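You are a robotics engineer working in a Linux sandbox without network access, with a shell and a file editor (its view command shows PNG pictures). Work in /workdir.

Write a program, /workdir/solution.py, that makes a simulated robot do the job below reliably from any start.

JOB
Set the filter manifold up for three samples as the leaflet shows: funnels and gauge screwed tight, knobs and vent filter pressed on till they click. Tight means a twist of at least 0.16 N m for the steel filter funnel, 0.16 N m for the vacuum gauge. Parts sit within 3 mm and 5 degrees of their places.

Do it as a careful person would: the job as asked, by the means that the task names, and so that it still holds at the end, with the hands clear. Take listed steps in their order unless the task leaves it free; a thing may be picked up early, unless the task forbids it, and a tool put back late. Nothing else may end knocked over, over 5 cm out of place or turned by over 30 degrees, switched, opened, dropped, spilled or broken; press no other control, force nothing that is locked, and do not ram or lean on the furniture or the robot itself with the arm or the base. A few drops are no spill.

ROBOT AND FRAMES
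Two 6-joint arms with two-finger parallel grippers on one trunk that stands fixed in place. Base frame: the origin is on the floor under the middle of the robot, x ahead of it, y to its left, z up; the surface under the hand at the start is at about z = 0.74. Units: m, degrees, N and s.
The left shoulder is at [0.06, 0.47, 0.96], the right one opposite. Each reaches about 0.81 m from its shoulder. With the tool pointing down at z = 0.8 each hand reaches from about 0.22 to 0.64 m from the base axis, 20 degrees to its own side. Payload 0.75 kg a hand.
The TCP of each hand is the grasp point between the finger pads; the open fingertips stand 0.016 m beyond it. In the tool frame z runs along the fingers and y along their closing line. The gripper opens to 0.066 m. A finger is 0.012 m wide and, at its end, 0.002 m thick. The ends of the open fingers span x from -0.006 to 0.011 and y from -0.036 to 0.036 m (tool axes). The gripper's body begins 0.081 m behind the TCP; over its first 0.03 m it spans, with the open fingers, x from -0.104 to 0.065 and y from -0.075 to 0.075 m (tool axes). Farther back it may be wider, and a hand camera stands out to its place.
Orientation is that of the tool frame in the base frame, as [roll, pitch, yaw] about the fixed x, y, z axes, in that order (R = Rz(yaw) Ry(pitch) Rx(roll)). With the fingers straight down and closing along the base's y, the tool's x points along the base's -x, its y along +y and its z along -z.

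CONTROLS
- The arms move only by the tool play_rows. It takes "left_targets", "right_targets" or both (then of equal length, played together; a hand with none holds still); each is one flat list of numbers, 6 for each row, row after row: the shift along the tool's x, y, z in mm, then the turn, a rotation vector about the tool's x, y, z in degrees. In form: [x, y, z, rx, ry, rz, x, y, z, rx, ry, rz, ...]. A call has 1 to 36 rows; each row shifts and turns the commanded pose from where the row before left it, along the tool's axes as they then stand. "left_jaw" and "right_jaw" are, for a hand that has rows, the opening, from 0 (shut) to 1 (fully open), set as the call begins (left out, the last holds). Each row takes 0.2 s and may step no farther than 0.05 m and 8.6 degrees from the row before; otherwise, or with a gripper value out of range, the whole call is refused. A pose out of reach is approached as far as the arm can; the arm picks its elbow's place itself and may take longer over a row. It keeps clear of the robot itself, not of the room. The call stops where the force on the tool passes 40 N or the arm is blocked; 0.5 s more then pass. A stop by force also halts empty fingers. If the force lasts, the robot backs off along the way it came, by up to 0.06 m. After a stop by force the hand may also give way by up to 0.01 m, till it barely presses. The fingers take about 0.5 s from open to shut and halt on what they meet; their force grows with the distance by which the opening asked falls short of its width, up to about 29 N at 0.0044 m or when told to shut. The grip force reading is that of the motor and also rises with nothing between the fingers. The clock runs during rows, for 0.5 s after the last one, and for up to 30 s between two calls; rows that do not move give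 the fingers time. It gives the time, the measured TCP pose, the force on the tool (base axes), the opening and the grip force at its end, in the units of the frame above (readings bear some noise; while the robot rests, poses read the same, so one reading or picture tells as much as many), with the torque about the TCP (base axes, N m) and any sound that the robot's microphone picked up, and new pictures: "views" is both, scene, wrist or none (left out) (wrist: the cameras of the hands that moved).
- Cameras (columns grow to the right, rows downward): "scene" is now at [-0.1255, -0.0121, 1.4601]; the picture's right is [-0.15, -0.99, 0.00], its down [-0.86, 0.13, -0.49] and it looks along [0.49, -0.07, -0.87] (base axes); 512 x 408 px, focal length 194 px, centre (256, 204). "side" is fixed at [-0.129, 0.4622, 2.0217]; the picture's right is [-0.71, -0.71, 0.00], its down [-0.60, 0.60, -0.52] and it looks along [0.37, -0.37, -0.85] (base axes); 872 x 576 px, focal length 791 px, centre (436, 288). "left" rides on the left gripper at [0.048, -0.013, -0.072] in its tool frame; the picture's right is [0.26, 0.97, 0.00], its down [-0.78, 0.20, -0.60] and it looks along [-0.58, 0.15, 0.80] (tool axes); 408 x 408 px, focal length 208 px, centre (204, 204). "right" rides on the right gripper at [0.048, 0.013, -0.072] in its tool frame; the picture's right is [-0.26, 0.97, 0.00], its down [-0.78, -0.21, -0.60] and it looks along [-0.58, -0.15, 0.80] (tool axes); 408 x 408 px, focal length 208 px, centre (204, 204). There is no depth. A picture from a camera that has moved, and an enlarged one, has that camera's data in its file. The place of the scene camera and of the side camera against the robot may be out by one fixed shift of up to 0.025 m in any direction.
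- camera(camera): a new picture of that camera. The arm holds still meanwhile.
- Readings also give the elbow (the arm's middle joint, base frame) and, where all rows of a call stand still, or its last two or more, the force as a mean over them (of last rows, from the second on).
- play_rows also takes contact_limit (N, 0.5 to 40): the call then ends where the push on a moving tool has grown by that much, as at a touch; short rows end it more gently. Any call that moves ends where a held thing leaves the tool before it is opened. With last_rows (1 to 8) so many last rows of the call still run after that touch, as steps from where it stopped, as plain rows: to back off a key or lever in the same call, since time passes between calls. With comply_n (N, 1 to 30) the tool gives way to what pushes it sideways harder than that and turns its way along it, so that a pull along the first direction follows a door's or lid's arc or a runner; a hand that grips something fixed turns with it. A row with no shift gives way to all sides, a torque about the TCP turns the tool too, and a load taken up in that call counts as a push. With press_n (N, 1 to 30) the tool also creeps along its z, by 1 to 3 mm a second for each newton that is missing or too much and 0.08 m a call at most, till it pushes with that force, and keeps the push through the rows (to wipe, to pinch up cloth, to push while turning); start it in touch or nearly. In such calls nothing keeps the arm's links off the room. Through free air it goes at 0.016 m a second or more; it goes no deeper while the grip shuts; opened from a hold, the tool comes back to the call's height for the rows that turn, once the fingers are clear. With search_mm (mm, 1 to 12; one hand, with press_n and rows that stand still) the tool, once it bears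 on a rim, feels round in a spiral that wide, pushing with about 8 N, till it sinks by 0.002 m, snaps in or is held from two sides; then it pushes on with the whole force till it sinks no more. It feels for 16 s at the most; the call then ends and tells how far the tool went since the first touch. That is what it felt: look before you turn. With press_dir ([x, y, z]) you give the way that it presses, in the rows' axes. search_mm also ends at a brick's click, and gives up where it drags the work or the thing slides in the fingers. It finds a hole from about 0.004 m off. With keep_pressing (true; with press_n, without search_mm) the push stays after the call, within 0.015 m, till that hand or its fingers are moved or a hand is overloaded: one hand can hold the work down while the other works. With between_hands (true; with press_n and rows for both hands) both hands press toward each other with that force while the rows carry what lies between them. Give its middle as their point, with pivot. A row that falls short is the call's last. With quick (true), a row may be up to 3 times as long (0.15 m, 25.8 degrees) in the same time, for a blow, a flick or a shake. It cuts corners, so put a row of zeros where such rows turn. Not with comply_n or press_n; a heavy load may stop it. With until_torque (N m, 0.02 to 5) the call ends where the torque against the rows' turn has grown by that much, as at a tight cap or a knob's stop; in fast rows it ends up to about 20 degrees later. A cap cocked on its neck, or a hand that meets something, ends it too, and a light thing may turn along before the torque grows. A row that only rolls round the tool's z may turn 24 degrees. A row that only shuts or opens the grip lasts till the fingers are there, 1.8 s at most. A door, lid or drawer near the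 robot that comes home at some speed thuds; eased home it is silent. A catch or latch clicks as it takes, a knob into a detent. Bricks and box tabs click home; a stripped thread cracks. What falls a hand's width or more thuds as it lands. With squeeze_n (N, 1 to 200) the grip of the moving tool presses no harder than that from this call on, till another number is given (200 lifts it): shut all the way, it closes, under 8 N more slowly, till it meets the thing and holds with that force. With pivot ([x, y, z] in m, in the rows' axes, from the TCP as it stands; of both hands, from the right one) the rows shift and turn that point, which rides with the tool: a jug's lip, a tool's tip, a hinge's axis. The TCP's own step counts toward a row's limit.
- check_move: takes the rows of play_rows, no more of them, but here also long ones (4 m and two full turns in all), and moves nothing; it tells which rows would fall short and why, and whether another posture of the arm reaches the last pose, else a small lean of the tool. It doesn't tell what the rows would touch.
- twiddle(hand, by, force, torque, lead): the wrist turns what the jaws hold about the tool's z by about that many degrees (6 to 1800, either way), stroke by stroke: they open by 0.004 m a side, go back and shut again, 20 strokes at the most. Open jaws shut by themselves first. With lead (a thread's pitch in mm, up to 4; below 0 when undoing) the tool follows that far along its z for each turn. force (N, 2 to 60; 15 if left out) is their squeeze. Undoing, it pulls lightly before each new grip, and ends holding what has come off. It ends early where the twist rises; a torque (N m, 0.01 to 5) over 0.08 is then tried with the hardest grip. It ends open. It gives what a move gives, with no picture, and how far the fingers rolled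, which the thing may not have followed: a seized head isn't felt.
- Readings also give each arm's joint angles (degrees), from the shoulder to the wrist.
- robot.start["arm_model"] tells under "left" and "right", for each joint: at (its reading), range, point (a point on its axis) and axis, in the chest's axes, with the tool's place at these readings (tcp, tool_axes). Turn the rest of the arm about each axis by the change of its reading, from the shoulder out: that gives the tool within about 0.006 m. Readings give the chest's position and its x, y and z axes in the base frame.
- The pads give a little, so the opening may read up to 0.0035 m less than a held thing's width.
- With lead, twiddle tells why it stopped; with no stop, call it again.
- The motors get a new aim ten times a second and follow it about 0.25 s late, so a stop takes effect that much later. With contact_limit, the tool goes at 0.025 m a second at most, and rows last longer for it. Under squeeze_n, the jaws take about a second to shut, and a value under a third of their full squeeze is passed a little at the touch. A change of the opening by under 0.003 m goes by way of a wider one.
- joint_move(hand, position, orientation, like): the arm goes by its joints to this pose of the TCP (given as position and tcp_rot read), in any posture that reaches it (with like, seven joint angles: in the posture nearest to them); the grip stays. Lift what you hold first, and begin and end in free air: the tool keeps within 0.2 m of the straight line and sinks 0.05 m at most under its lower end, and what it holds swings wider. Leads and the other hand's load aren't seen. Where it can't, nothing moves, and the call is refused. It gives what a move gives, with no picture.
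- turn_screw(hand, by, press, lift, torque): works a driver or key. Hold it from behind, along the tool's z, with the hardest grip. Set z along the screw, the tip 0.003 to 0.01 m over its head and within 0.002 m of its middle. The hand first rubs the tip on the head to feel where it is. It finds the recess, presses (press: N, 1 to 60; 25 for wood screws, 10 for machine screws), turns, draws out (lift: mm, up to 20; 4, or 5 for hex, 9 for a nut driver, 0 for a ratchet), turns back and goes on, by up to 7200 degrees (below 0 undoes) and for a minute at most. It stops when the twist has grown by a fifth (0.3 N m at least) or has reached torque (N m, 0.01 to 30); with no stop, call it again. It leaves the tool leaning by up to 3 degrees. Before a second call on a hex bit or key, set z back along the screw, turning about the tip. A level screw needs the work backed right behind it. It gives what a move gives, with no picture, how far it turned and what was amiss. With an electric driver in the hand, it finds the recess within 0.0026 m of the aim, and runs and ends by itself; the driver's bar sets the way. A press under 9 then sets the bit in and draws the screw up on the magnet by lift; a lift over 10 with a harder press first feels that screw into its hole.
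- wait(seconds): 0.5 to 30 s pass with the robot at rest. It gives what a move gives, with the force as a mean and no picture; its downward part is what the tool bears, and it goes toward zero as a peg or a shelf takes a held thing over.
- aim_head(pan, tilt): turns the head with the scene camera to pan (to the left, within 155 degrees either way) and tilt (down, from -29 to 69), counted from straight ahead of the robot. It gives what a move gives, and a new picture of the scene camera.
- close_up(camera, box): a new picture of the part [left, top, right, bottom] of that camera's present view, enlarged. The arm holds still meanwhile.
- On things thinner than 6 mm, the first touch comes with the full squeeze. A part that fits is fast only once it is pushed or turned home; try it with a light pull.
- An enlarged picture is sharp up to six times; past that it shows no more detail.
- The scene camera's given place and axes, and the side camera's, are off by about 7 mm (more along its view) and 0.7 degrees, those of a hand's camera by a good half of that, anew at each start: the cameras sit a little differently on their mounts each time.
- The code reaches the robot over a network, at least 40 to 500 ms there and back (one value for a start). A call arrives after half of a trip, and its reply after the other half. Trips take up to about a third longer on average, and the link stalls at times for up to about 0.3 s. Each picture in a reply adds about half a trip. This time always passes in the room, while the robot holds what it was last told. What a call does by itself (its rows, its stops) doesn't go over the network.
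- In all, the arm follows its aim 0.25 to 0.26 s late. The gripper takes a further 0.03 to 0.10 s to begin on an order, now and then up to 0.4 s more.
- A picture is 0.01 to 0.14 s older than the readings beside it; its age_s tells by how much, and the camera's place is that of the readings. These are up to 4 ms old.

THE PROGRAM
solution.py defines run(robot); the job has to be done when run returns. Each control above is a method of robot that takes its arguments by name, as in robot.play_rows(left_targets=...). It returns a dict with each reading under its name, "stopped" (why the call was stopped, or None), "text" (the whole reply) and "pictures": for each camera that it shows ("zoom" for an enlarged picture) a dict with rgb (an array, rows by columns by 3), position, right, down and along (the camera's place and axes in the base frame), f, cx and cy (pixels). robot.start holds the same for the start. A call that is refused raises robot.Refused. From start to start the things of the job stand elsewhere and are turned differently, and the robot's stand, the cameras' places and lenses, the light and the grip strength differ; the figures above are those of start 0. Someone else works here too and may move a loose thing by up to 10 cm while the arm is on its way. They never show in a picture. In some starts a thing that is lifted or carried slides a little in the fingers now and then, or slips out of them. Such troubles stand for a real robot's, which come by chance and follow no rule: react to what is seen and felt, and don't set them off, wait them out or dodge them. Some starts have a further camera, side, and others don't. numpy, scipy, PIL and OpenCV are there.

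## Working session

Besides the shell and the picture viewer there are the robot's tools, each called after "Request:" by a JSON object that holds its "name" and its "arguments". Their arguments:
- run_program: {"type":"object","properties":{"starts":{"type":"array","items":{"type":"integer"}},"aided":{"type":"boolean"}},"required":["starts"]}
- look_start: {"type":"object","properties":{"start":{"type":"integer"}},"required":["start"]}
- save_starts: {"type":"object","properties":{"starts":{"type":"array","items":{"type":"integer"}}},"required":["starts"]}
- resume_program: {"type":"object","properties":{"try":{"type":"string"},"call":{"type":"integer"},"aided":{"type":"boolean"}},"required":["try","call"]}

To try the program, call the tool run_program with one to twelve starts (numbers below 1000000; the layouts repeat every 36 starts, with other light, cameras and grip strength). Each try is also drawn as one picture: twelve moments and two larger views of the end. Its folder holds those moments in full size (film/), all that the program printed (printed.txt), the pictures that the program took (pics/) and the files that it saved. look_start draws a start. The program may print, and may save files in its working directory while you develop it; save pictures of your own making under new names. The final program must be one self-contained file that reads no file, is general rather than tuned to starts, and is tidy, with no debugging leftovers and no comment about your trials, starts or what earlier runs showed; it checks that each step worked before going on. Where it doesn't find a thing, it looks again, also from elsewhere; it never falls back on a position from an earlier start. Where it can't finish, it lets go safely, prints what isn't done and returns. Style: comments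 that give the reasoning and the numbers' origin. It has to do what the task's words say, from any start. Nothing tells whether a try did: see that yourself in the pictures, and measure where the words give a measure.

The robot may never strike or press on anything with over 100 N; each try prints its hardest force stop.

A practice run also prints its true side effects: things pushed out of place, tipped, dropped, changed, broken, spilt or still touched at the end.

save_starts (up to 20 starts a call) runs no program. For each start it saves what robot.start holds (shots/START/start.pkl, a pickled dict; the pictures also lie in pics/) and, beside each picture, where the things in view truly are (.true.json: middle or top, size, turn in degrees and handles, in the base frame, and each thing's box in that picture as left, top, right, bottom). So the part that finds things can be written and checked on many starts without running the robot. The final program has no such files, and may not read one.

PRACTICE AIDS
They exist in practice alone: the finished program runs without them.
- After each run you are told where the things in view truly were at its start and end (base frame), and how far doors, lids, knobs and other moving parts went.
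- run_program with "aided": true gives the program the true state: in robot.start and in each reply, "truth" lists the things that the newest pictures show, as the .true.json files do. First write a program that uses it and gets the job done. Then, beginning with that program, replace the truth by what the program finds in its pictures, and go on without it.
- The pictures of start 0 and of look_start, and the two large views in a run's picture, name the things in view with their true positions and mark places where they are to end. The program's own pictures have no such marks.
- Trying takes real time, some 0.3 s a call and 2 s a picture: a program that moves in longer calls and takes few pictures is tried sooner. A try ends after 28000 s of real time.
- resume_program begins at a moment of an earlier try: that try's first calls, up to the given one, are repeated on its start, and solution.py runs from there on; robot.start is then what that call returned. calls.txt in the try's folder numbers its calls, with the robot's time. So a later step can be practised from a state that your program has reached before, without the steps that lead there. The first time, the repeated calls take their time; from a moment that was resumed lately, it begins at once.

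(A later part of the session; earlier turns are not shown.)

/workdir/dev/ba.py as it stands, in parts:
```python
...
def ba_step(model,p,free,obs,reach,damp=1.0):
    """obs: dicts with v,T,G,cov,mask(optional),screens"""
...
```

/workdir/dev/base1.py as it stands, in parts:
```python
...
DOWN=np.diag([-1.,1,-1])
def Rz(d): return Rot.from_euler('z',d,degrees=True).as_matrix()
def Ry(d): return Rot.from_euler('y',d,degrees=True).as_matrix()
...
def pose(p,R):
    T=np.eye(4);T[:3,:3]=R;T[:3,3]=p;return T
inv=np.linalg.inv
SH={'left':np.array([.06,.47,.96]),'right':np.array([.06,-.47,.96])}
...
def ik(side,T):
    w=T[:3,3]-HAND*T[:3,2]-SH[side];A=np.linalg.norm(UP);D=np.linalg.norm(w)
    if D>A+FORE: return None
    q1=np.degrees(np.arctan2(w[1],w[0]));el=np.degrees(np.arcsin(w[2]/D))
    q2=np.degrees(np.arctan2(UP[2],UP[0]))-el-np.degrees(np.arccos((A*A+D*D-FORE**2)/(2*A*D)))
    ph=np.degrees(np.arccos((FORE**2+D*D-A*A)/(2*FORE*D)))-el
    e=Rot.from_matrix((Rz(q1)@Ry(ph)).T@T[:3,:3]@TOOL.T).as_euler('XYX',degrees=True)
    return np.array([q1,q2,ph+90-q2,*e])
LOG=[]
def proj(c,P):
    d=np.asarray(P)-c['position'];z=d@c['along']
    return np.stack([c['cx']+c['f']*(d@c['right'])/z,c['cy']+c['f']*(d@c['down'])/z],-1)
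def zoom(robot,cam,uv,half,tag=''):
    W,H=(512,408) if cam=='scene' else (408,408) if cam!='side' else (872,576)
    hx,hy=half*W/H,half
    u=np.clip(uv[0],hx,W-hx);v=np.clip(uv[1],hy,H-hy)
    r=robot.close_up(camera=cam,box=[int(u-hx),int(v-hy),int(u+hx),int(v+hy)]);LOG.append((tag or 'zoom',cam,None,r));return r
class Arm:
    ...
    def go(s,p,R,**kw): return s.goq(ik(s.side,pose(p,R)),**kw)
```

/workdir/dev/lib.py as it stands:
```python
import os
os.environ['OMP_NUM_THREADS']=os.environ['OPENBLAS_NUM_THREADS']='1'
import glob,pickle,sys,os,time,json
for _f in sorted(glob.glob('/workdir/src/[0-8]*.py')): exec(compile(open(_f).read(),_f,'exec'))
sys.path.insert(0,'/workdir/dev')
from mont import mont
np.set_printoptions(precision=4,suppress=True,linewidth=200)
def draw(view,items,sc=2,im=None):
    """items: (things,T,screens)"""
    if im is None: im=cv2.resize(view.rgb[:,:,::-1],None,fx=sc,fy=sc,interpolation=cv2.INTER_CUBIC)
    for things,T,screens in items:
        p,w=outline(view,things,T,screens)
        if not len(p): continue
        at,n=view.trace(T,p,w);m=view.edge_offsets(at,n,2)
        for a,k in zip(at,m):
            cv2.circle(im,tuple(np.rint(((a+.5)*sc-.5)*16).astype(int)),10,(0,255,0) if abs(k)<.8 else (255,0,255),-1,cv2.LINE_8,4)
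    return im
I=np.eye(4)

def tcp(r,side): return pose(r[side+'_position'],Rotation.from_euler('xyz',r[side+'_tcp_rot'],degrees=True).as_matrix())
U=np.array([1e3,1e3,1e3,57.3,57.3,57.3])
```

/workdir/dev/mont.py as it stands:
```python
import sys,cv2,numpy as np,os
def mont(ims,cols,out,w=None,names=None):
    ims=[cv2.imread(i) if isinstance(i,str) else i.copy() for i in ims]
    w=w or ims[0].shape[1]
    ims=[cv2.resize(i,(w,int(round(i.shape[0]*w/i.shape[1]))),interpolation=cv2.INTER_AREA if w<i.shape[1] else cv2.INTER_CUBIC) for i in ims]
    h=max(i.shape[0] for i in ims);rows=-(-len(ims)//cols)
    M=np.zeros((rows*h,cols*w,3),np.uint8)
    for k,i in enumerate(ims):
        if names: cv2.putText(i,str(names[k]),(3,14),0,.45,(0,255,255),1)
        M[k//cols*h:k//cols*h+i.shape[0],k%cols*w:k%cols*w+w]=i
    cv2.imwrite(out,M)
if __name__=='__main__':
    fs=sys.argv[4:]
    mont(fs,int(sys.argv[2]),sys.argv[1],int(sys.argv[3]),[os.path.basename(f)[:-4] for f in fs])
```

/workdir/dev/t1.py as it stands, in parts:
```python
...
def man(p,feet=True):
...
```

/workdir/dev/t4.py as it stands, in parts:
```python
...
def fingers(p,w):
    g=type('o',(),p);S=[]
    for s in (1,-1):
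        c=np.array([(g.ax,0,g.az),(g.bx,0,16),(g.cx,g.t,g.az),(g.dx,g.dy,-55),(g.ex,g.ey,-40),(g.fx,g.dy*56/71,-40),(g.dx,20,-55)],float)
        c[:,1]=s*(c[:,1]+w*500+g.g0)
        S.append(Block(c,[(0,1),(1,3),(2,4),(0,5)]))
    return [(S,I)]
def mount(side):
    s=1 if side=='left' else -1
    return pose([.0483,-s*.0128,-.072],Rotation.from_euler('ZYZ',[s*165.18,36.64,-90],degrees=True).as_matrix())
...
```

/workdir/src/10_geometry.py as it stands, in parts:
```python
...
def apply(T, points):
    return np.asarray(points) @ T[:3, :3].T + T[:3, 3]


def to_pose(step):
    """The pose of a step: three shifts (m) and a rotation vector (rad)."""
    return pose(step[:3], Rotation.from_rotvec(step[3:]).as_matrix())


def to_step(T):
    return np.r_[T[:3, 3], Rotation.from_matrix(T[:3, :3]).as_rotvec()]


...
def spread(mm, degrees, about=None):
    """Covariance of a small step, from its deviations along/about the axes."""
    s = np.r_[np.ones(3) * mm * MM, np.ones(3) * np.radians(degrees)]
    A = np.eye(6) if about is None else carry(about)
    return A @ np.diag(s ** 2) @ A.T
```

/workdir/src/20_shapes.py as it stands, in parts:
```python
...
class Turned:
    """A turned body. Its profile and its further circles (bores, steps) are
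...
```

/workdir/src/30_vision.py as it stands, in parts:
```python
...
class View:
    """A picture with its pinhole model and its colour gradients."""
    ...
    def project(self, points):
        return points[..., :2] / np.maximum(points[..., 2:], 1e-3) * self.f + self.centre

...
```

View /workdir/v/a.png

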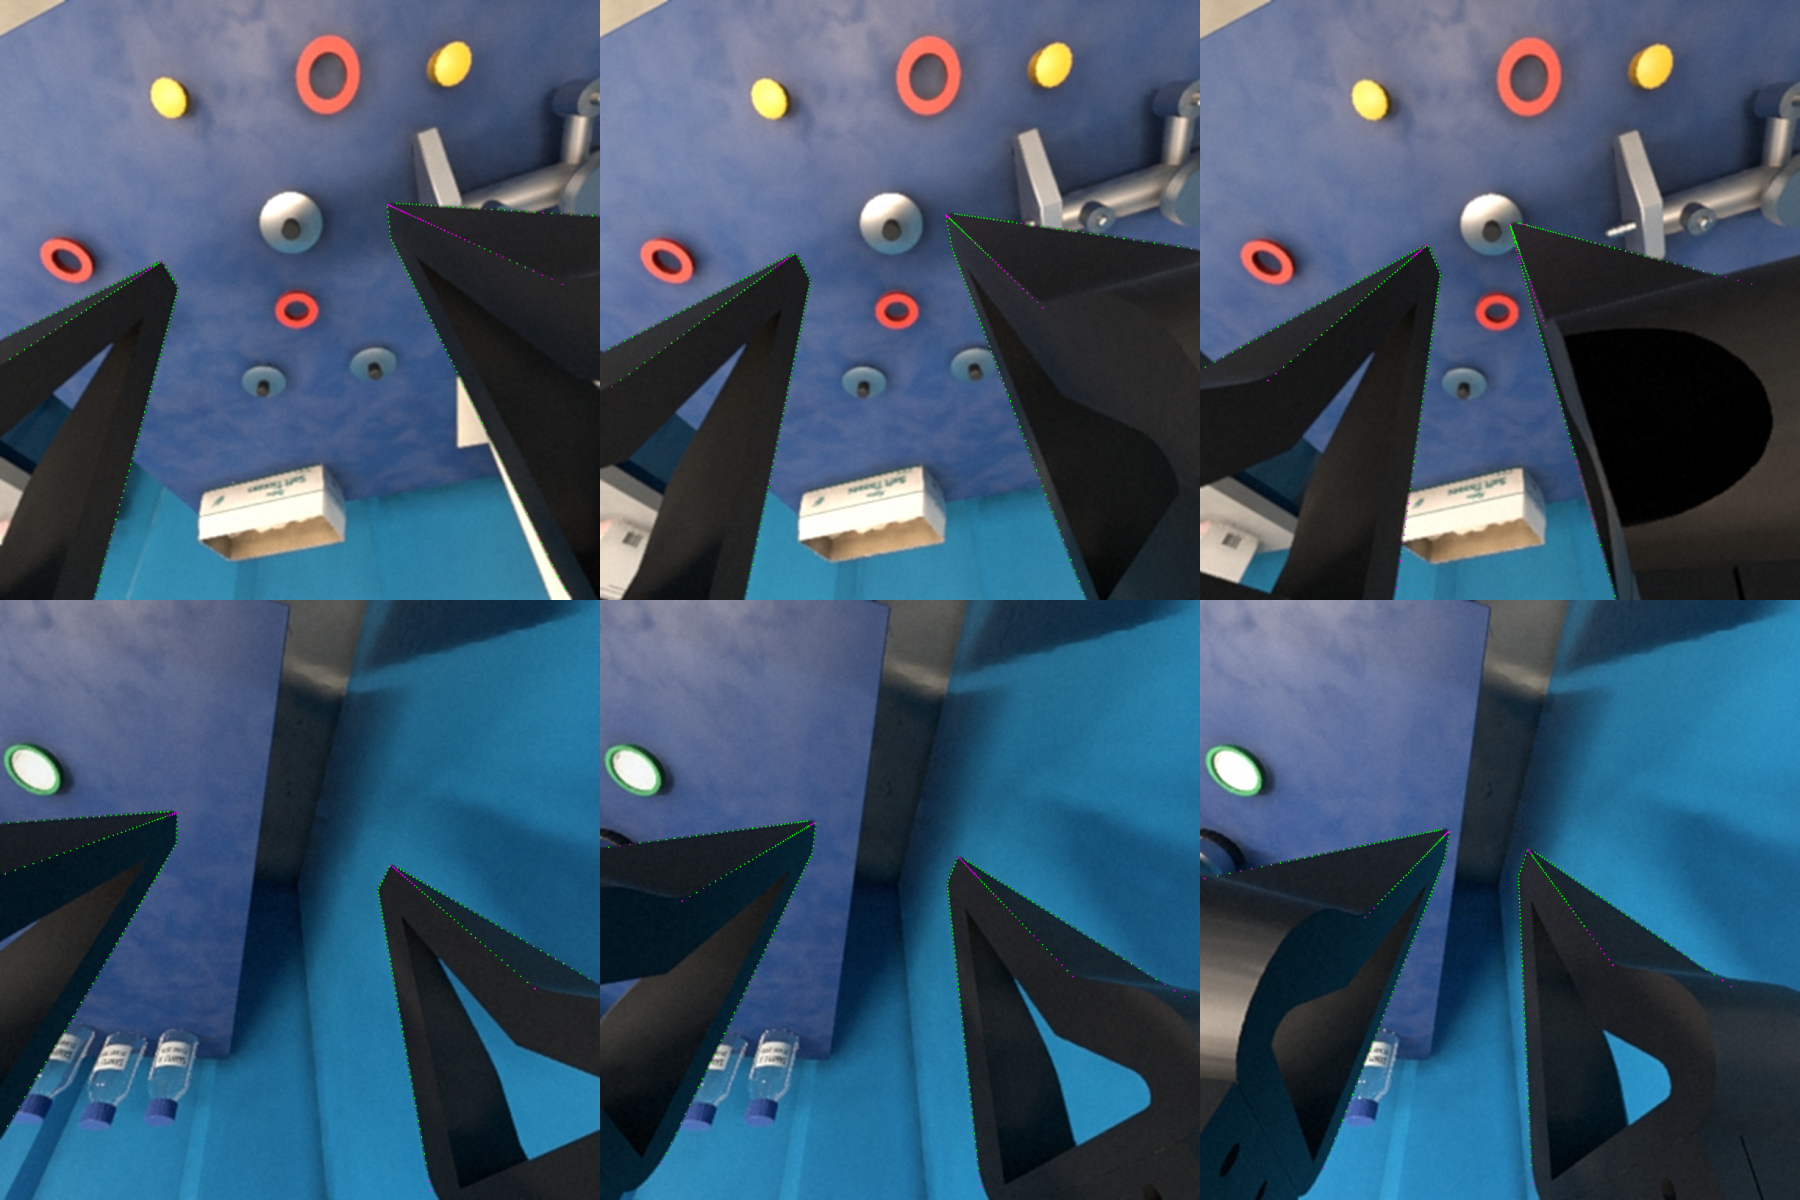

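```bash
cd /workdir/dev; cat > t5.py <<'E'
from t1 import *
from t4 import fingers,mount
import base1
from scipy.optimize import least_squares
pm=pickle.load(open('man.pkl','rb'));pf=pickle.load(open('fing.pkl','rb'))
out={}
for s in (0,2,3,7):
    L=pickle.load(open(f'../runs/005_start{s}/log.pkl','rb'))
    d=pickle.load(open(f'../shots/{s}/start.pkl','rb'))
    sv=View(d['pictures']['scene']);best=None
    for y in (-.25,-.2,-.15):
        G=inv(sv.told)@pose([.43,y,.74]);f=fit(sv,man(pm),G,spread(np.array([30,30,5]),np.array([.5,.5,4])),tries=20)
        if best is None or f.share>best.share:best=f
    M=sv.told@best.T;print(s,to_step(M)*U,best.share)
    Fg=fingers(pf,.066);Cs=[]
    for l in L[1:9]:
        f=fit(View(l[-1]['pictures']['right']),Fg,inv(mount('right')),spread(3.5,.3,mount('right')),tries=40);Cs.append(to_step(f.T))
    print(np.std([to_step(inv(to_pose(c))) for c in Cs],0)*U);C=to_pose(np.median(Cs,0))
    rec=[];prev=None
    for tag,side,q,r in L:
        if tag in('view','tilt','back'):
            v=View(r['pictures']['right']);Tr=v.told@inv(mount('right'));G=C@inv(Tr)@M
            f=fit(v,man(pm),G,spread(10,4,inv(G)@C),screens=[(Fg[0][0],C)],tries=60)
            Tt=M@inv(f.T)@C
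            rec.append(dict(tag=tag,qc=q,Tr=Tr,Tm=inv(f.T)@C,share=f.share,cov=f.cov,C=C,pic=r['pictures']['right']))
            if s in(0,3): print(tag,round(f.share,2),np.round(base1.ik('right',Tr)),np.round((Tt[:3,3]-Tr[:3,3])*1e3,1),np.round(to_step(Tt@inv(Tr))[3:]*57.3,2),np.round(base1.ik('right',Tt)-base1.ik('right',Tr),2))
    print(np.round([r['share'] for r in rec],2))
    out[s]=(M,rec)
pickle.dump(out,open('kin.pkl','wb'))
E
time python3 t5.py
```

```text
0 [ 433.4    -187.7505  728.965    -0.1162    0.0078   -1.6201] 0.339572192513369
[0.0643 0.0622 0.1474 0.0646 0.0364 0.0468]
view 0.82 [ 19.  11. 108.  -1.  61.  79.] [-5.8  3.  -3.2] [ 0.76  4.14 -5.6 ] [-0.44  1.68 -1.66  2.43  3.66  4.01]
view 0.69 [ 19.  11. 108.  -1.  61.  19.] [-7.9  3.1 -3. ] [ 0.62  3.77 -5.7 ] [-0.21  1.17 -0.96  2.19  3.16  4.45]
view 0.63 [ 19.  11. 108.  -1.  61. -41.] [-7.8  0.8 -2.9] [ 1.07  3.73 -5.53] [-0.75  0.94 -0.66  2.61  2.91  3.53]
view 0.55 [  19.   11.  108.   -1.   61. -111.] [-6.1 -0.  -2.7] [ 1.23  3.99 -5.52] [-1.08  1.27 -1.15  2.86  3.28  3.08]
view 0.61 [ 37.  23.  91.  -1.  67. -93.] [-1.6  2.8 -1.9] [ 0.19  3.74 -5.4 ] [-0.74  2.   -2.79  2.74  3.66  3.61]
view 0.66 [ 37.  23.  90.  -1.  68. -23.] [-2.6  4.2 -1.7] [-0.13  3.82 -5.39] [-0.45  2.18 -3.12  2.56  4.08  3.97]
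view 0.67 [37. 23. 89. -1. 68. 37.] [-2.4  5.3 -1.8] [-0.23  3.99 -5.29] [-0.36  2.46 -3.55  2.59  4.42  3.96]
view 0.77 [37. 23. 89. -1. 68. 97.] [-0.9  6.1 -2.9] [-0.27  4.18 -5.48] [-0.42  2.96 -4.16  2.66  4.7   4.06]
view 0.65 [ 48.  43.  56.  -1.  82. 109.] [ 5.1 10.4 -1.9] [-0.83  4.19 -4.93] [ -0.69   6.94 -12.47   2.79   8.93   3.98]
view 0.7 [49. 44. 55. -1. 83. 49.] [ 3.8 10.  -1.6] [-0.92  4.14 -4.9 ] [ -0.59   6.75 -12.18   2.71   8.86   4.06]
view 0.73 [ 49.  44.  55.  -1.  82. -11.] [ 3.   8.8 -1.5] [-0.96  3.74 -4.84] [ -0.49   5.97 -10.76   2.38   7.98   4.11]
view 0.77 [ 49.  44.  55.  -1.  82. -81.] [ 4.2  7.6 -1.5] [-0.68  3.72 -4.86] [ -0.72   5.67 -10.2    2.52   7.5    3.9 ]
view 0.69 [39. 22. 93. -1. 66. 39.] [-2.8  6.  -2.2] [-0.4   4.   -5.45] [-0.29  2.51 -3.49  2.66  4.34  4.06]
back 0.7 [39. 22. 94. -1. 66. 39.] [-3.   6.1 -2.3] [-0.41  3.98 -5.5 ] [-0.26  2.5  -3.47  2.65  4.32  4.13]
back 0.67 [39. 22. 93. -1. 66. 39.] [-3.1  6.3 -2.1] [-0.37  3.98 -5.45] [-0.23  2.49 -3.46  2.65  4.31  4.14]
back 0.68 [39. 22. 93. -1. 66. 39.] [-3.   6.2 -2.2] [-0.39  4.   -5.5 ] [-0.25  2.51 -3.5   2.67  4.36  4.13]
back 0.68 [39. 21. 93. -1. 66. 39.] [-3.   6.1 -1.9] [-0.36  4.01 -5.44] [-0.23  2.46 -3.48  2.57  4.37  4.2 ]
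back 0.67 [39. 21. 94. -1. 66. 39.] [-2.9  6.3 -1.9] [-0.4   3.97 -5.45] [-0.24  2.49 -3.48  2.61  4.34  4.14]
back 0.66 [39. 21. 93. -1. 66. 39.] [-2.9  6.  -1.8] [-0.36  4.06 -5.45] [-0.27  2.48 -3.52  2.61  4.42  4.15]
back 0.67 [39. 21. 94. -1. 66. 39.] [-3.2  6.  -2. ] [-0.37  3.95 -5.45] [-0.2   2.41 -3.37  2.55  4.27  4.22]
back 0.68 [39. 21. 94. -1. 66. 39.] [-3.3  5.8 -2. ] [-0.36  3.94 -5.5 ] [-0.23  2.37 -3.3   2.58  4.25  4.2 ]
back 0.68 [39. 21. 94. -1. 67. 39.] [-3.5  6.1 -1.6] [-0.39  3.94 -5.45] [-0.2   2.36 -3.34  2.6   4.3   4.19]
back 0.68 [39. 21. 94. -1. 66. 39.] [-2.8  5.8 -1.9] [-0.37  4.09 -5.48] [-0.29  2.49 -3.52  2.63  4.44  4.12]
back 0.67 [39. 21. 94. -1. 66. 40.] [-3.2  6.2 -2. ] [-0.37  3.92 -5.47] [-0.19  2.41 -3.37  2.57  4.26  4.21]
back 0.67 [39. 21. 94. -1. 66. 39.] [-3.2  6.1 -2. ] [-0.38  3.99 -5.44] [-0.21  2.43 -3.39  2.59  4.31  4.18]
tilt 0.77 [ 21.  -2. 138. -35.  20.  51.] [ -6.3  -8.5 -10.8] [ 0.55  2.58 -7.41] [ 0.19  1.62 -0.25 -0.94  3.11  8.  ]
tilt 0.67 [ 36.   6. 128. -27.  20.  40.] [ -0.9  -3.7 -10.6] [ 0.06  2.93 -6.88] [ 0.45  2.12 -1.45 -0.63  3.3   7.57]
tilt 0.6 [ 41.  15. 115.   9.  22. -16.] [-0.2  6.1 -9.3] [ 0.77  4.43 -5.07] [ 0.31  2.37 -2.45  0.66  2.56  5.95]
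tilt 0.68 [ 61.  35.  81. -33.  55.  78.] [ 7.6  5.1 -8.6] [-0.56  2.13 -7.06] [-0.5   4.93 -8.03  2.9   6.74  2.4 ]
tilt 0.63 [ 68.  36.  91. -51.  51. 100.] [10.2  3.5 -8.3] [ 0.02  0.45 -7.57] [-0.57  4.55 -7.15  3.42  5.92  1.73]
tilt 0.59 [ 58.  16. 127. -69.  37. 115.] [ 7.8 -3.9 -5.8] [ 0.03 -1.01 -7.97] [ 0.23  3.28 -3.35  2.86  5.08  4.05]
tilt 0.74 [  32.   -1.  151. -104.   21.  129.] [  6.5 -11.2  -3.2] [ 0.52 -2.36 -7.63] [ 0.92  2.71 -0.48 -0.21  5.81  7.95]
[0.82 0.69 0.63 0.55 0.61 0.66 0.67 0.77 0.65 0.7  0.73 0.77 0.69 0.7  0.67 0.68 0.68 0.67 0.66 0.67 0.68 0.68 0.68 0.67 0.67 0.77 0.67 0.6  0.68 0.63 0.59 0.74]
2 [ 468.5799 -235.635   721.432     0.4373   -0.0045   -0.0631] 0.4965675057208238
[0.0707 0.2471 0.1665 0.0707 0.1083 0.0709]
[0.67 0.65 0.63 0.57 0.61 0.62 0.67 0.64 0.63 0.61 0.49 0.8  0.7  0.69 0.68 0.68 0.69 0.7  0.69 0.69 0.71 0.69 0.7  0.7  0.7  0.22 0.24 0.26 0.23 0.33 0.25 0.66]
3 [ 463.1081 -219.4641  722.2548    0.3991    0.0056    0.194 ] 0.405152224824356
[0.046  0.0876 0.08   0.0314 0.0517 0.0357]
view 0.81 [ 18.  12. 107.   1.  62.  78.] [ 28.5 -26.9 -12. ] [-2.38 -0.24 -0.23] [-3.75  4.59 -4.25 -2.71  0.08 -2.21]
view 0.31 [ 18.  12. 107.   1.  61.  18.] [ 13.9 -25.9  -3.7] [-1.94 -4.2   1.69] [-2.76 -0.67  1.88 -3.51 -4.7  -2.64]
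view 0.67 [ 18.  12. 107.   1.  61. -42.] [ 27.7 -29.4 -12. ] [-2.41 -0.3  -0.33] [-4.05  4.34 -3.86 -2.78 -0.11 -2.36]
view 0.36 [  18.   12.  107.    1.   61. -111.] [ 15.2 -27.3  -4.9] [-3.1  -3.98 -0.82] [-2.43 -0.07  1.3  -4.85 -4.1   0.9 ]
view 0.69 [ 37.  23.  90.   0.  68. -94.] [ 28.5 -21.4  -9.9] [-2.03 -1.4  -0.61] [-3.19  2.71 -2.37 -2.66 -0.35 -1.57]
view 0.72 [ 37.  23.  89.   0.  68. -24.] [ 27.1 -20.8 -10.1] [-2.16 -1.25 -0.6 ] [-3.01  2.69 -2.31 -2.69 -0.19 -1.39]
view 0.28 [37. 23. 89.  0. 68. 36.] [ 22.8 -15.9   3.4] [-0.19 -1.25 -0.23] [-2.93  0.89 -2.13 -0.92  0.33 -2.36]
view 0.75 [37. 23. 89.  0. 68. 96.] [ 28.2 -18.  -10.4] [-2.23 -1.01 -0.67] [-2.84  3.31 -3.28 -2.6   0.42 -1.2 ]
view 0.72 [ 49.  43.  54.   0.  83. 108.] [ 26.8 -10.6  -9.7] [-2.05 -1.57 -1.4 ] [-1.88  3.76 -5.06 -2.55  1.75 -0.22]
view 0.75 [49. 43. 54.  0. 83. 49.] [ 26.  -11.4  -9.6] [-1.97 -1.65 -1.52] [-1.87  3.32 -4.26 -2.56  1.29 -0.08]
view 0.79 [ 49.  44.  54.  -0.  83. -11.] [ 25.8 -13.   -9.3] [-2.04 -1.7  -1.46] [-1.94  2.95 -3.64 -2.65  1.03 -0.19]
view 0.27 [ 49.  44.  54.  -0.  83. -81.] [ 8.7 -3.  32.9] [-7.15 -7.2  -1.7 ] [  2.74   1.39  -8.25 -10.02   8.1    4.43]
view 0.76 [39. 21. 93.  0. 66. 38.] [ 25.9 -18.9 -10.6] [-2.12 -1.18 -0.53] [-2.89  2.64 -2.04 -2.67 -0.29 -1.25]
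back 0.76 [38. 21. 93.  0. 66. 38.] [ 26.1 -19.1 -10.6] [-2.13 -1.19 -0.52] [-2.92  2.67 -2.09 -2.69 -0.28 -1.27]
back 0.74 [38. 21. 93.  0. 66. 38.] [ 26.  -19.1 -10.7] [-2.12 -1.24 -0.53] [-2.9   2.65 -2.03 -2.71 -0.37 -1.22]
back 0.72 [38. 21. 93.  0. 66. 38.] [ 26.  -19.1 -10.6] [-2.14 -1.28 -0.52] [-2.88  2.65 -2.03 -2.76 -0.38 -1.18]
back 0.74 [38. 20. 93.  0. 66. 38.] [ 26.  -19.1 -10.3] [-2.12 -1.2  -0.6 ] [-2.93  2.61 -2.   -2.62 -0.33 -1.28]
back 0.74 [38. 20. 94.  0. 67. 38.] [ 25.9 -19.3 -10.4] [-2.15 -1.2  -0.56] [-2.93  2.62 -1.99 -2.69 -0.33 -1.26]
back 0.75 [38. 20. 93.  0. 66. 38.] [ 26.  -19.2 -10.2] [-2.12 -1.21 -0.61] [-2.91  2.6  -2.03 -2.64 -0.3  -1.26]
back 0.74 [38. 20. 93.  0. 66. 38.] [ 25.9 -19.3 -10.3] [-2.13 -1.23 -0.57] [-2.92  2.58 -1.97 -2.67 -0.35 -1.26]
back 0.75 [38. 20. 93. -0. 66. 38.] [ 26.  -19.2 -10.3] [-2.14 -1.19 -0.6 ] [-2.92  2.63 -2.02 -2.67 -0.31 -1.24]
back 0.75 [38. 20. 93.  0. 67. 38.] [ 26.2 -19.2 -10.4] [-2.17 -1.19 -0.59] [-2.93  2.67 -2.08 -2.69 -0.27 -1.25]
back 0.75 [38. 20. 93.  0. 66. 38.] [ 26.  -19.2 -10.4] [-2.13 -1.2  -0.58] [-2.92  2.63 -2.02 -2.65 -0.32 -1.26]
back 0.75 [38. 20. 93.  0. 66. 39.] [ 26.2 -19.  -10.2] [-2.13 -1.16 -0.57] [-2.93  2.69 -2.15 -2.64 -0.22 -1.29]
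back 0.74 [38. 20. 93.  0. 66. 38.] [ 25.9 -19.1 -10.2] [-2.12 -1.19 -0.57] [-2.91  2.6  -2.02 -2.64 -0.29 -1.27]
tilt 0.24 [ 21.  -2. 138. -32.  19.  49.] [  4.6 -24.3  13.4] [3.02 0.2  2.39] [ -8.4   -3.06   0.11  25.59  -1.1  -32.56]
tilt 0.19 [ 37.   5. 128. -25.  20.  39.] [ 4.7 -4.3 -3.7] [-7.86 -4.26 -6.62] [  5.54   3.08  -2.05 -23.57   9.69  27.9 ]
tilt 0.66 [ 41.  14. 114.  12.  22. -19.] [ 19.9 -12.7 -14.4] [-0.55 -0.12  0.74] [-3.43  2.91 -1.25  4.87 -0.63 -8.52]
tilt 0.22 [ 60.  34.  80. -33.  54.  77.] [ 8.5 -9.2  1.9] [ 0.96 -0.4  -0.13] [-1.45 -1.28  2.05 -0.37 -2.2  -0.11]
tilt 0.63 [ 68.  35.  91. -51.  51. 100.] [20.7 -1.5 -7.5] [ 1.14 -2.9  -0.21] [-1.69  1.81 -0.12 -5.37 -2.23  4.16]
tilt 0.24 [ 57.  15. 126. -70.  35. 115.] [-0.3 -0.7 -5.3] [ 2.15 -0.5   1.94] [-0.83 -0.13  2.34 -6.94 -3.42  6.21]
tilt 0.34 [  33.   -1.  151. -104.   21.  132.] [ 22.1 -11.6 -10.4] [-1.37 -3.58  1.89] [ -4.75   5.37  -0.38 -23.79   2.89  17.83]
[0.81 0.31 0.67 0.36 0.69 0.72 0.28 0.75 0.72 0.75 0.79 0.27 0.76 0.76 0.74 0.72 0.74 0.74 0.75 0.74 0.75 0.75 0.75 0.75 0.74 0.24 0.19 0.66 0.22 0.63 0.24 0.34]
7 [ 453.0415 -224.4866  723.9058    0.155    -0.0068    0.1041] 0.5595505617977528
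[0.0686 0.1274 0.1156 0.0423 0.0597 0.0477]
[0.78 0.74 0.7  0.63 0.67 0.7  0.38 0.77 0.71 0.75 0.76 0.84 0.41 0.4  0.41 0.41 0.4  0.42 0.39 0.41 0.41 0.39 0.41 0.42 0.4  0.74 0.68 0.63 0.24 0.64 0.57 0.66]
real	1m39.153s
user	1m37.526s
sys	0m0.267s
```

```bash
cd /workdir; cat dev/base1.py > solution.py; cat >> solution.py <<'E'
def run(robot):
    a=Arm(robot,'right');l=Arm(robot,'left')
    for arm,name,c,h in ((a,'knob',(.461,-.697),.018),(a,'ring',(.495,-.544),.011),(a,'lid',(.59,-.621),.026),(a,'vent',(.26,-.25),.03),(a,'gauge',(.28,-.095),.035),(l,'holder',(.4,.077),.011),(l,'support',(.307,.084),.013),(l,'funnel',(.572,.067),.092)):
        if name=='holder': a.go([.3,-.5,1.],DOWN)
        c=np.array([*c,.74]);d=c-SH[arm.side];yaw=np.degrees(np.arctan2(d[1],d[0]));d=Rz(yaw)[:,0]
        big=name=='funnel'
        if name=='vent' or name=='gauge': yaw=yaw+(30 if name=='gauge' else 60);d=Rz(yaw)[:,0]
        arm.go(c+[0,0,.17]-d*.07,Rz(yaw)@DOWN)
        for back,up,tilt in (((.0,.035+h,0),(.05,.05,0),(.03,.05,-25)) if not big else ((.0,.13,-25),(.08,.11,0),(.09,.06,-30))):
            r=arm.go(c+[0,0,up]-d*back,Rz(yaw)@Ry(tilt)@DOWN,views='wrist',tag=name,still=1)
            if not big: zoom(robot,arm.side,proj(r['pictures'][arm.side],c+[0,0,h/2]),85,name)
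        arm.go(c+[0,0,.17]-d*.09,Rz(yaw)@DOWN)
    pickle.dump(LOG,open('log.pkl','wb'))
    print('\n'*3000)
E
```

```text
(no output)
```

Request:
{"name": "run_program", "arguments": {"starts": [0], "aided": true}}

```text
start 0: the program ran to its end; ended at 88 s after 62 calls; force stops 0; side effects: none; picture: runs/006_start0/film.png
truly, at the start (base frame, m): steel filter support middle [0.275, 0.211, 0.746], turned -34.0 degrees; green membrane holder middle [0.662, 0.197, 0.745], turned -72.0 degrees; red seal ring middle [0.367, -0.732, 0.745], turned 32.0 degrees; funnel lid middle [0.607, -0.482, 0.753], turned 47.0 degrees; steel filter support middle [0.481, 0.147, 0.746], turned 177.0 degrees; green membrane holder middle [0.4, 0.077, 0.745], turned 55.0 degrees; red seal ring middle [0.495, -0.544, 0.745], turned -91.0 degrees; funnel lid middle [0.405, -0.517, 0.753], turned -106.0 degrees; steel filter support middle [0.307, 0.084, 0.746], turned 161.0 degrees; green membrane holder middle [0.394, 0.323, 0.745], turned -69.0 degrees; red seal ring middle [0.311, -0.456, 0.745], turned -10.0 degrees; funnel lid middle [0.59, -0.621, 0.753], turned 6.0 degrees; steel filter funnel middle [0.572, 0.067, 0.786], turned -180.0 degrees; yellow valve knob middle [0.461, -0.697, 0.749], turned 86.0 degrees; steel filter funnel middle [0.57, -0.108, 0.786], turned -124.0 degrees; yellow valve knob middle [0.332, -0.374, 0.749], turned -93.0 degrees
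truly, at the end (base frame, m): steel filter support middle [0.275, 0.211, 0.746], turned -34.0 degrees; green membrane holder middle [0.662, 0.197, 0.745], turned -72.0 degrees; red seal ring middle [0.367, -0.732, 0.745], turned 32.0 degrees; funnel lid middle [0.607, -0.482, 0.753], turned 47.0 degrees; steel filter support middle [0.481, 0.147, 0.746], turned 177.0 degrees; green membrane holder middle [0.4, 0.077, 0.745], turned 55.0 degrees; red seal ring middle [0.495, -0.544, 0.745], turned -91.0 degrees; funnel lid middle [0.405, -0.517, 0.753], turned -106.0 degrees; steel filter support middle [0.307, 0.084, 0.746], turned 161.0 degrees; green membrane holder middle [0.394, 0.323, 0.745], turned -69.0 degrees; red seal ring middle [0.311, -0.456, 0.745], turned -10.0 degrees; funnel lid middle [0.59, -0.621, 0.753], turned 6.0 degrees; steel filter funnel middle [0.572, 0.067, 0.786], turned -180.0 degrees; yellow valve knob middle [0.461, -0.697, 0.749], turned 86.0 degrees; steel filter funnel middle [0.57, -0.108, 0.786], turned -124.0 degrees; yellow valve knob middle [0.332, -0.374, 0.749], turned -93.0 degrees
```

```bash
cd /workdir; d=runs/006_start0/pics; grep -v 'None \[\]' runs/006_start0/printed.txt | grep -v '^$'|cut -c1-330;  python3 dev/mont.py v/a.png 6 330 $d/*zoom.png $(ls $d/0[1-9]*.png | tail -3)
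```

```text
(no output)
```

View /workdir/v/a.png

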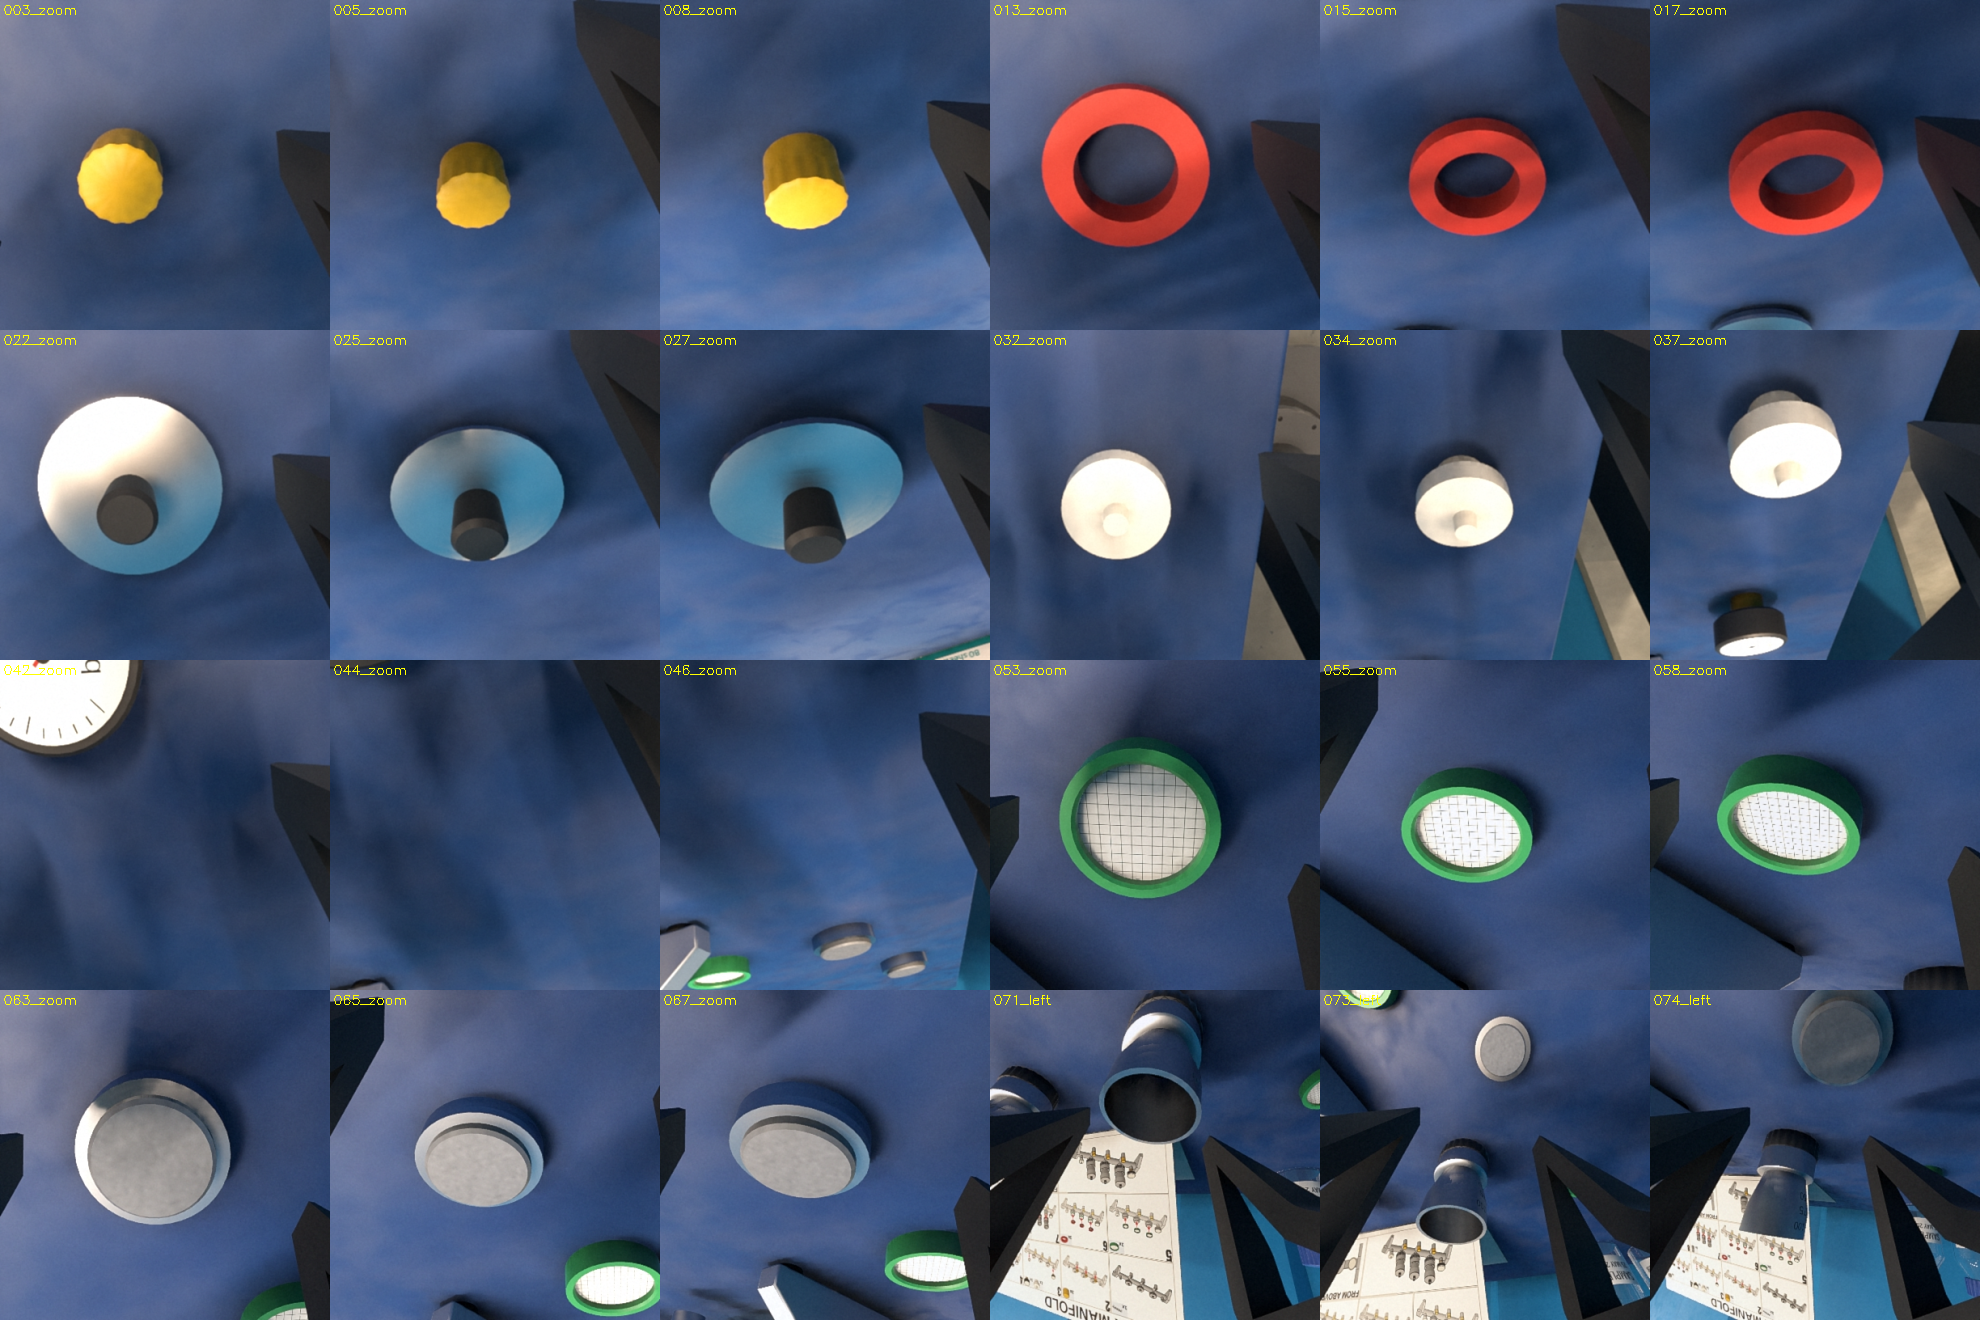

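```bash
cd /workdir/dev; cat > t6.py <<'E'
from t1 import *
from t4 import fingers,mount
from ba import *
def O(p): return type('o',(),p)
MOD={
'knob':(dict(r=11.8,h=18),['r'],lambda g:Turned([(g.r,0),(g.r,g.h)])),
'ring':(dict(r=22,a=3,i=14),['a','i'],lambda g:Turned([(17.5,0),(17.5,g.a),(22,g.a),(22,11)],[(g.i,11)])),
'holder':(dict(h=11,i=18),['h','i'],lambda g:Turned([(22,0),(22,g.h)],[(g.i,g.h)])),
'support':(dict(a=10,r=17.5,t=16.5,h=13),['a','r','t','h'],lambda g:Turned([(22,0),(22,g.a),(g.r,g.a),(g.r,g.h-1),(g.t,g.h)])),
'lid':(dict(a=4,b=6,c=9,k=7.5,k2=8,e=24.5),list('abck')+['k2'],lambda g:Turned([(22,0),(22,g.a),(28,g.a),(28,g.b),(g.k,g.c),(g.k2,g.e),(g.k2-1.2,26)])),
'vent':(dict(s=7,a=12,r=17,b=22,n=3.5,h=28),list('sabnh'),lambda g:Turned([(g.s,0),(g.s,g.a),(g.r,g.a),(g.r,g.b),(g.n,g.b),(g.n,g.h)])),
'gauge':(dict(s=7,a=14,r=22,b=33,f=19,h=34),list('sabfh'),lambda g:Turned([(g.s,0),(g.s,g.a),(g.r,g.a),(g.r,g.b),(g.f,g.h)])),
'funnel':(dict(k=28.5,a=14,c=27.5,b=38,n=20,d=44,t=26,e=80,i=23.5),list('kacbndtei'),lambda g:Turned([(g.k,0),(g.k,g.a),(g.c,g.a),(g.c,g.b),(g.n,g.d),(g.t,g.e),(g.t,92)],[(g.i,92)])),
}
def mk(n): return lambda p:[([MOD[n][2](O(p))],I)]
POS=dict(knob=(.461,-.697),ring=(.495,-.544),lid=(.59,-.621),vent=(.26,-.25),gauge=(.28,-.095),holder=(.4,.077),support=(.307,.084),funnel=(.572,.067))
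if __name__=='__main__':
    L=pickle.load(open('../runs/006_start0/log.pkl','rb'));pf=pickle.load(open('fing.pkl','rb'));Fg=fingers(pf,.066)
    d=pickle.load(open(f'../shots/0/start.pkl','rb'))
    C={s:fit(View(d['pictures'][s]),Fg,inv(mount(s)),spread(3.5,.3,mount(s)),tries=60).T for s in('left','right')}
    ims=[];res={}
    for n,(p,free,_) in MOD.items():
        obs=[]
        for tag,side,q,r in L:
            if tag!=n: continue
            if 'zoom' in r['pictures']:
                if n!='gauge': obs.append({**obs[-1],'v':View(r['pictures']['zoom']),'zoom':1.7})
                continue
            v=View(r['pictures'][side]);G=C[side]@mount(side)@inv(v.told)@pose([*POS[n],.74])
            if n=='gauge':
                m=(v.rgb.min(2)>235).astype(np.uint8);m[:,250:]=0;m[170:]=0;k,lab,st,ce=cv2.connectedComponentsWithStats(m);c=ce[1+st[1:,4].argmax()]
                W=inv(G);dd=W[:3,:3]@v.ray(c);x=W[:3,3]+dd*(.034-W[2,3])/dd[2];G=G@pose([x[0],x[1],0]);print('gauge off',x)
            cov=spread(8,3,inv(G)@C[side]);f=fit(v,mk(n)(p),G,cov,[(Fg[0][0],C[side])],60)
            obs.append(dict(v=v,G=G,T=f.T,cov=cov,screens=[(Fg[0][0],C[side])]))
        for reach in (6,6,5,5,4,4,3,3,2,2,2,1.5,1.5): p=ba_step(mk(n),p,free,obs,reach)
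        print(n,{k:round(float(x),2) for k,x in p.items()});res[n]=p
        for o in obs:
            if 'zoom' in o or n in('gauge','funnel'):
                im=draw(o['v'],[(mk(n)(p),o['T'],o['screens'])]);c=np.clip((o['v'].project(apply(o['T'],[0,0,.05 if n=='funnel' else .01]))*2).astype(int),240,576)
                ims.append(im[c[1]-240:c[1]+240,c[0]-240:c[0]+240])
    pickle.dump(res,open('parts.pkl','wb'))
    mont([im for i,im in enumerate(ims) if i%3 or i>12],5,'../v/a.png',400)
E
time python3 t6.py
```

```text
knob {'r': 12.5, 'h': 18.0}
ring {'r': 22.0, 'a': 3.93, 'i': 13.69}
holder {'h': 10.59, 'i': 18.65}
support {'a': 8.91, 'r': 17.99, 't': 16.75, 'h': 12.9}
lid {'a': 8.35, 'b': 8.35, 'c': 10.36, 'k': 7.35, 'k2': 8.31, 'e': 24.5}
vent {'s': 8.02, 'a': 9.78, 'r': 17.0, 'b': 18.28, 'n': 3.79, 'h': 26.65}
gauge off [ 0.0108 -0.0255  0.034 ]
gauge off [ 0.0041 -0.0919  0.034 ]
gauge off [ 0.0123 -0.0891  0.034 ]
gauge {'s': 7.0, 'a': 14.57, 'r': 22.0, 'b': 30.77, 'f': 19.18, 'h': 32.14}
funnel {'k': 28.48, 'a': 17.34, 'c': 28.34, 'b': 38.19, 'n': 22.37, 'd': 43.67, 't': 27.94, 'e': 79.12, 'i': 25.14}
real	0m10.724s
user	0m10.296s
sys	0m0.337s
```

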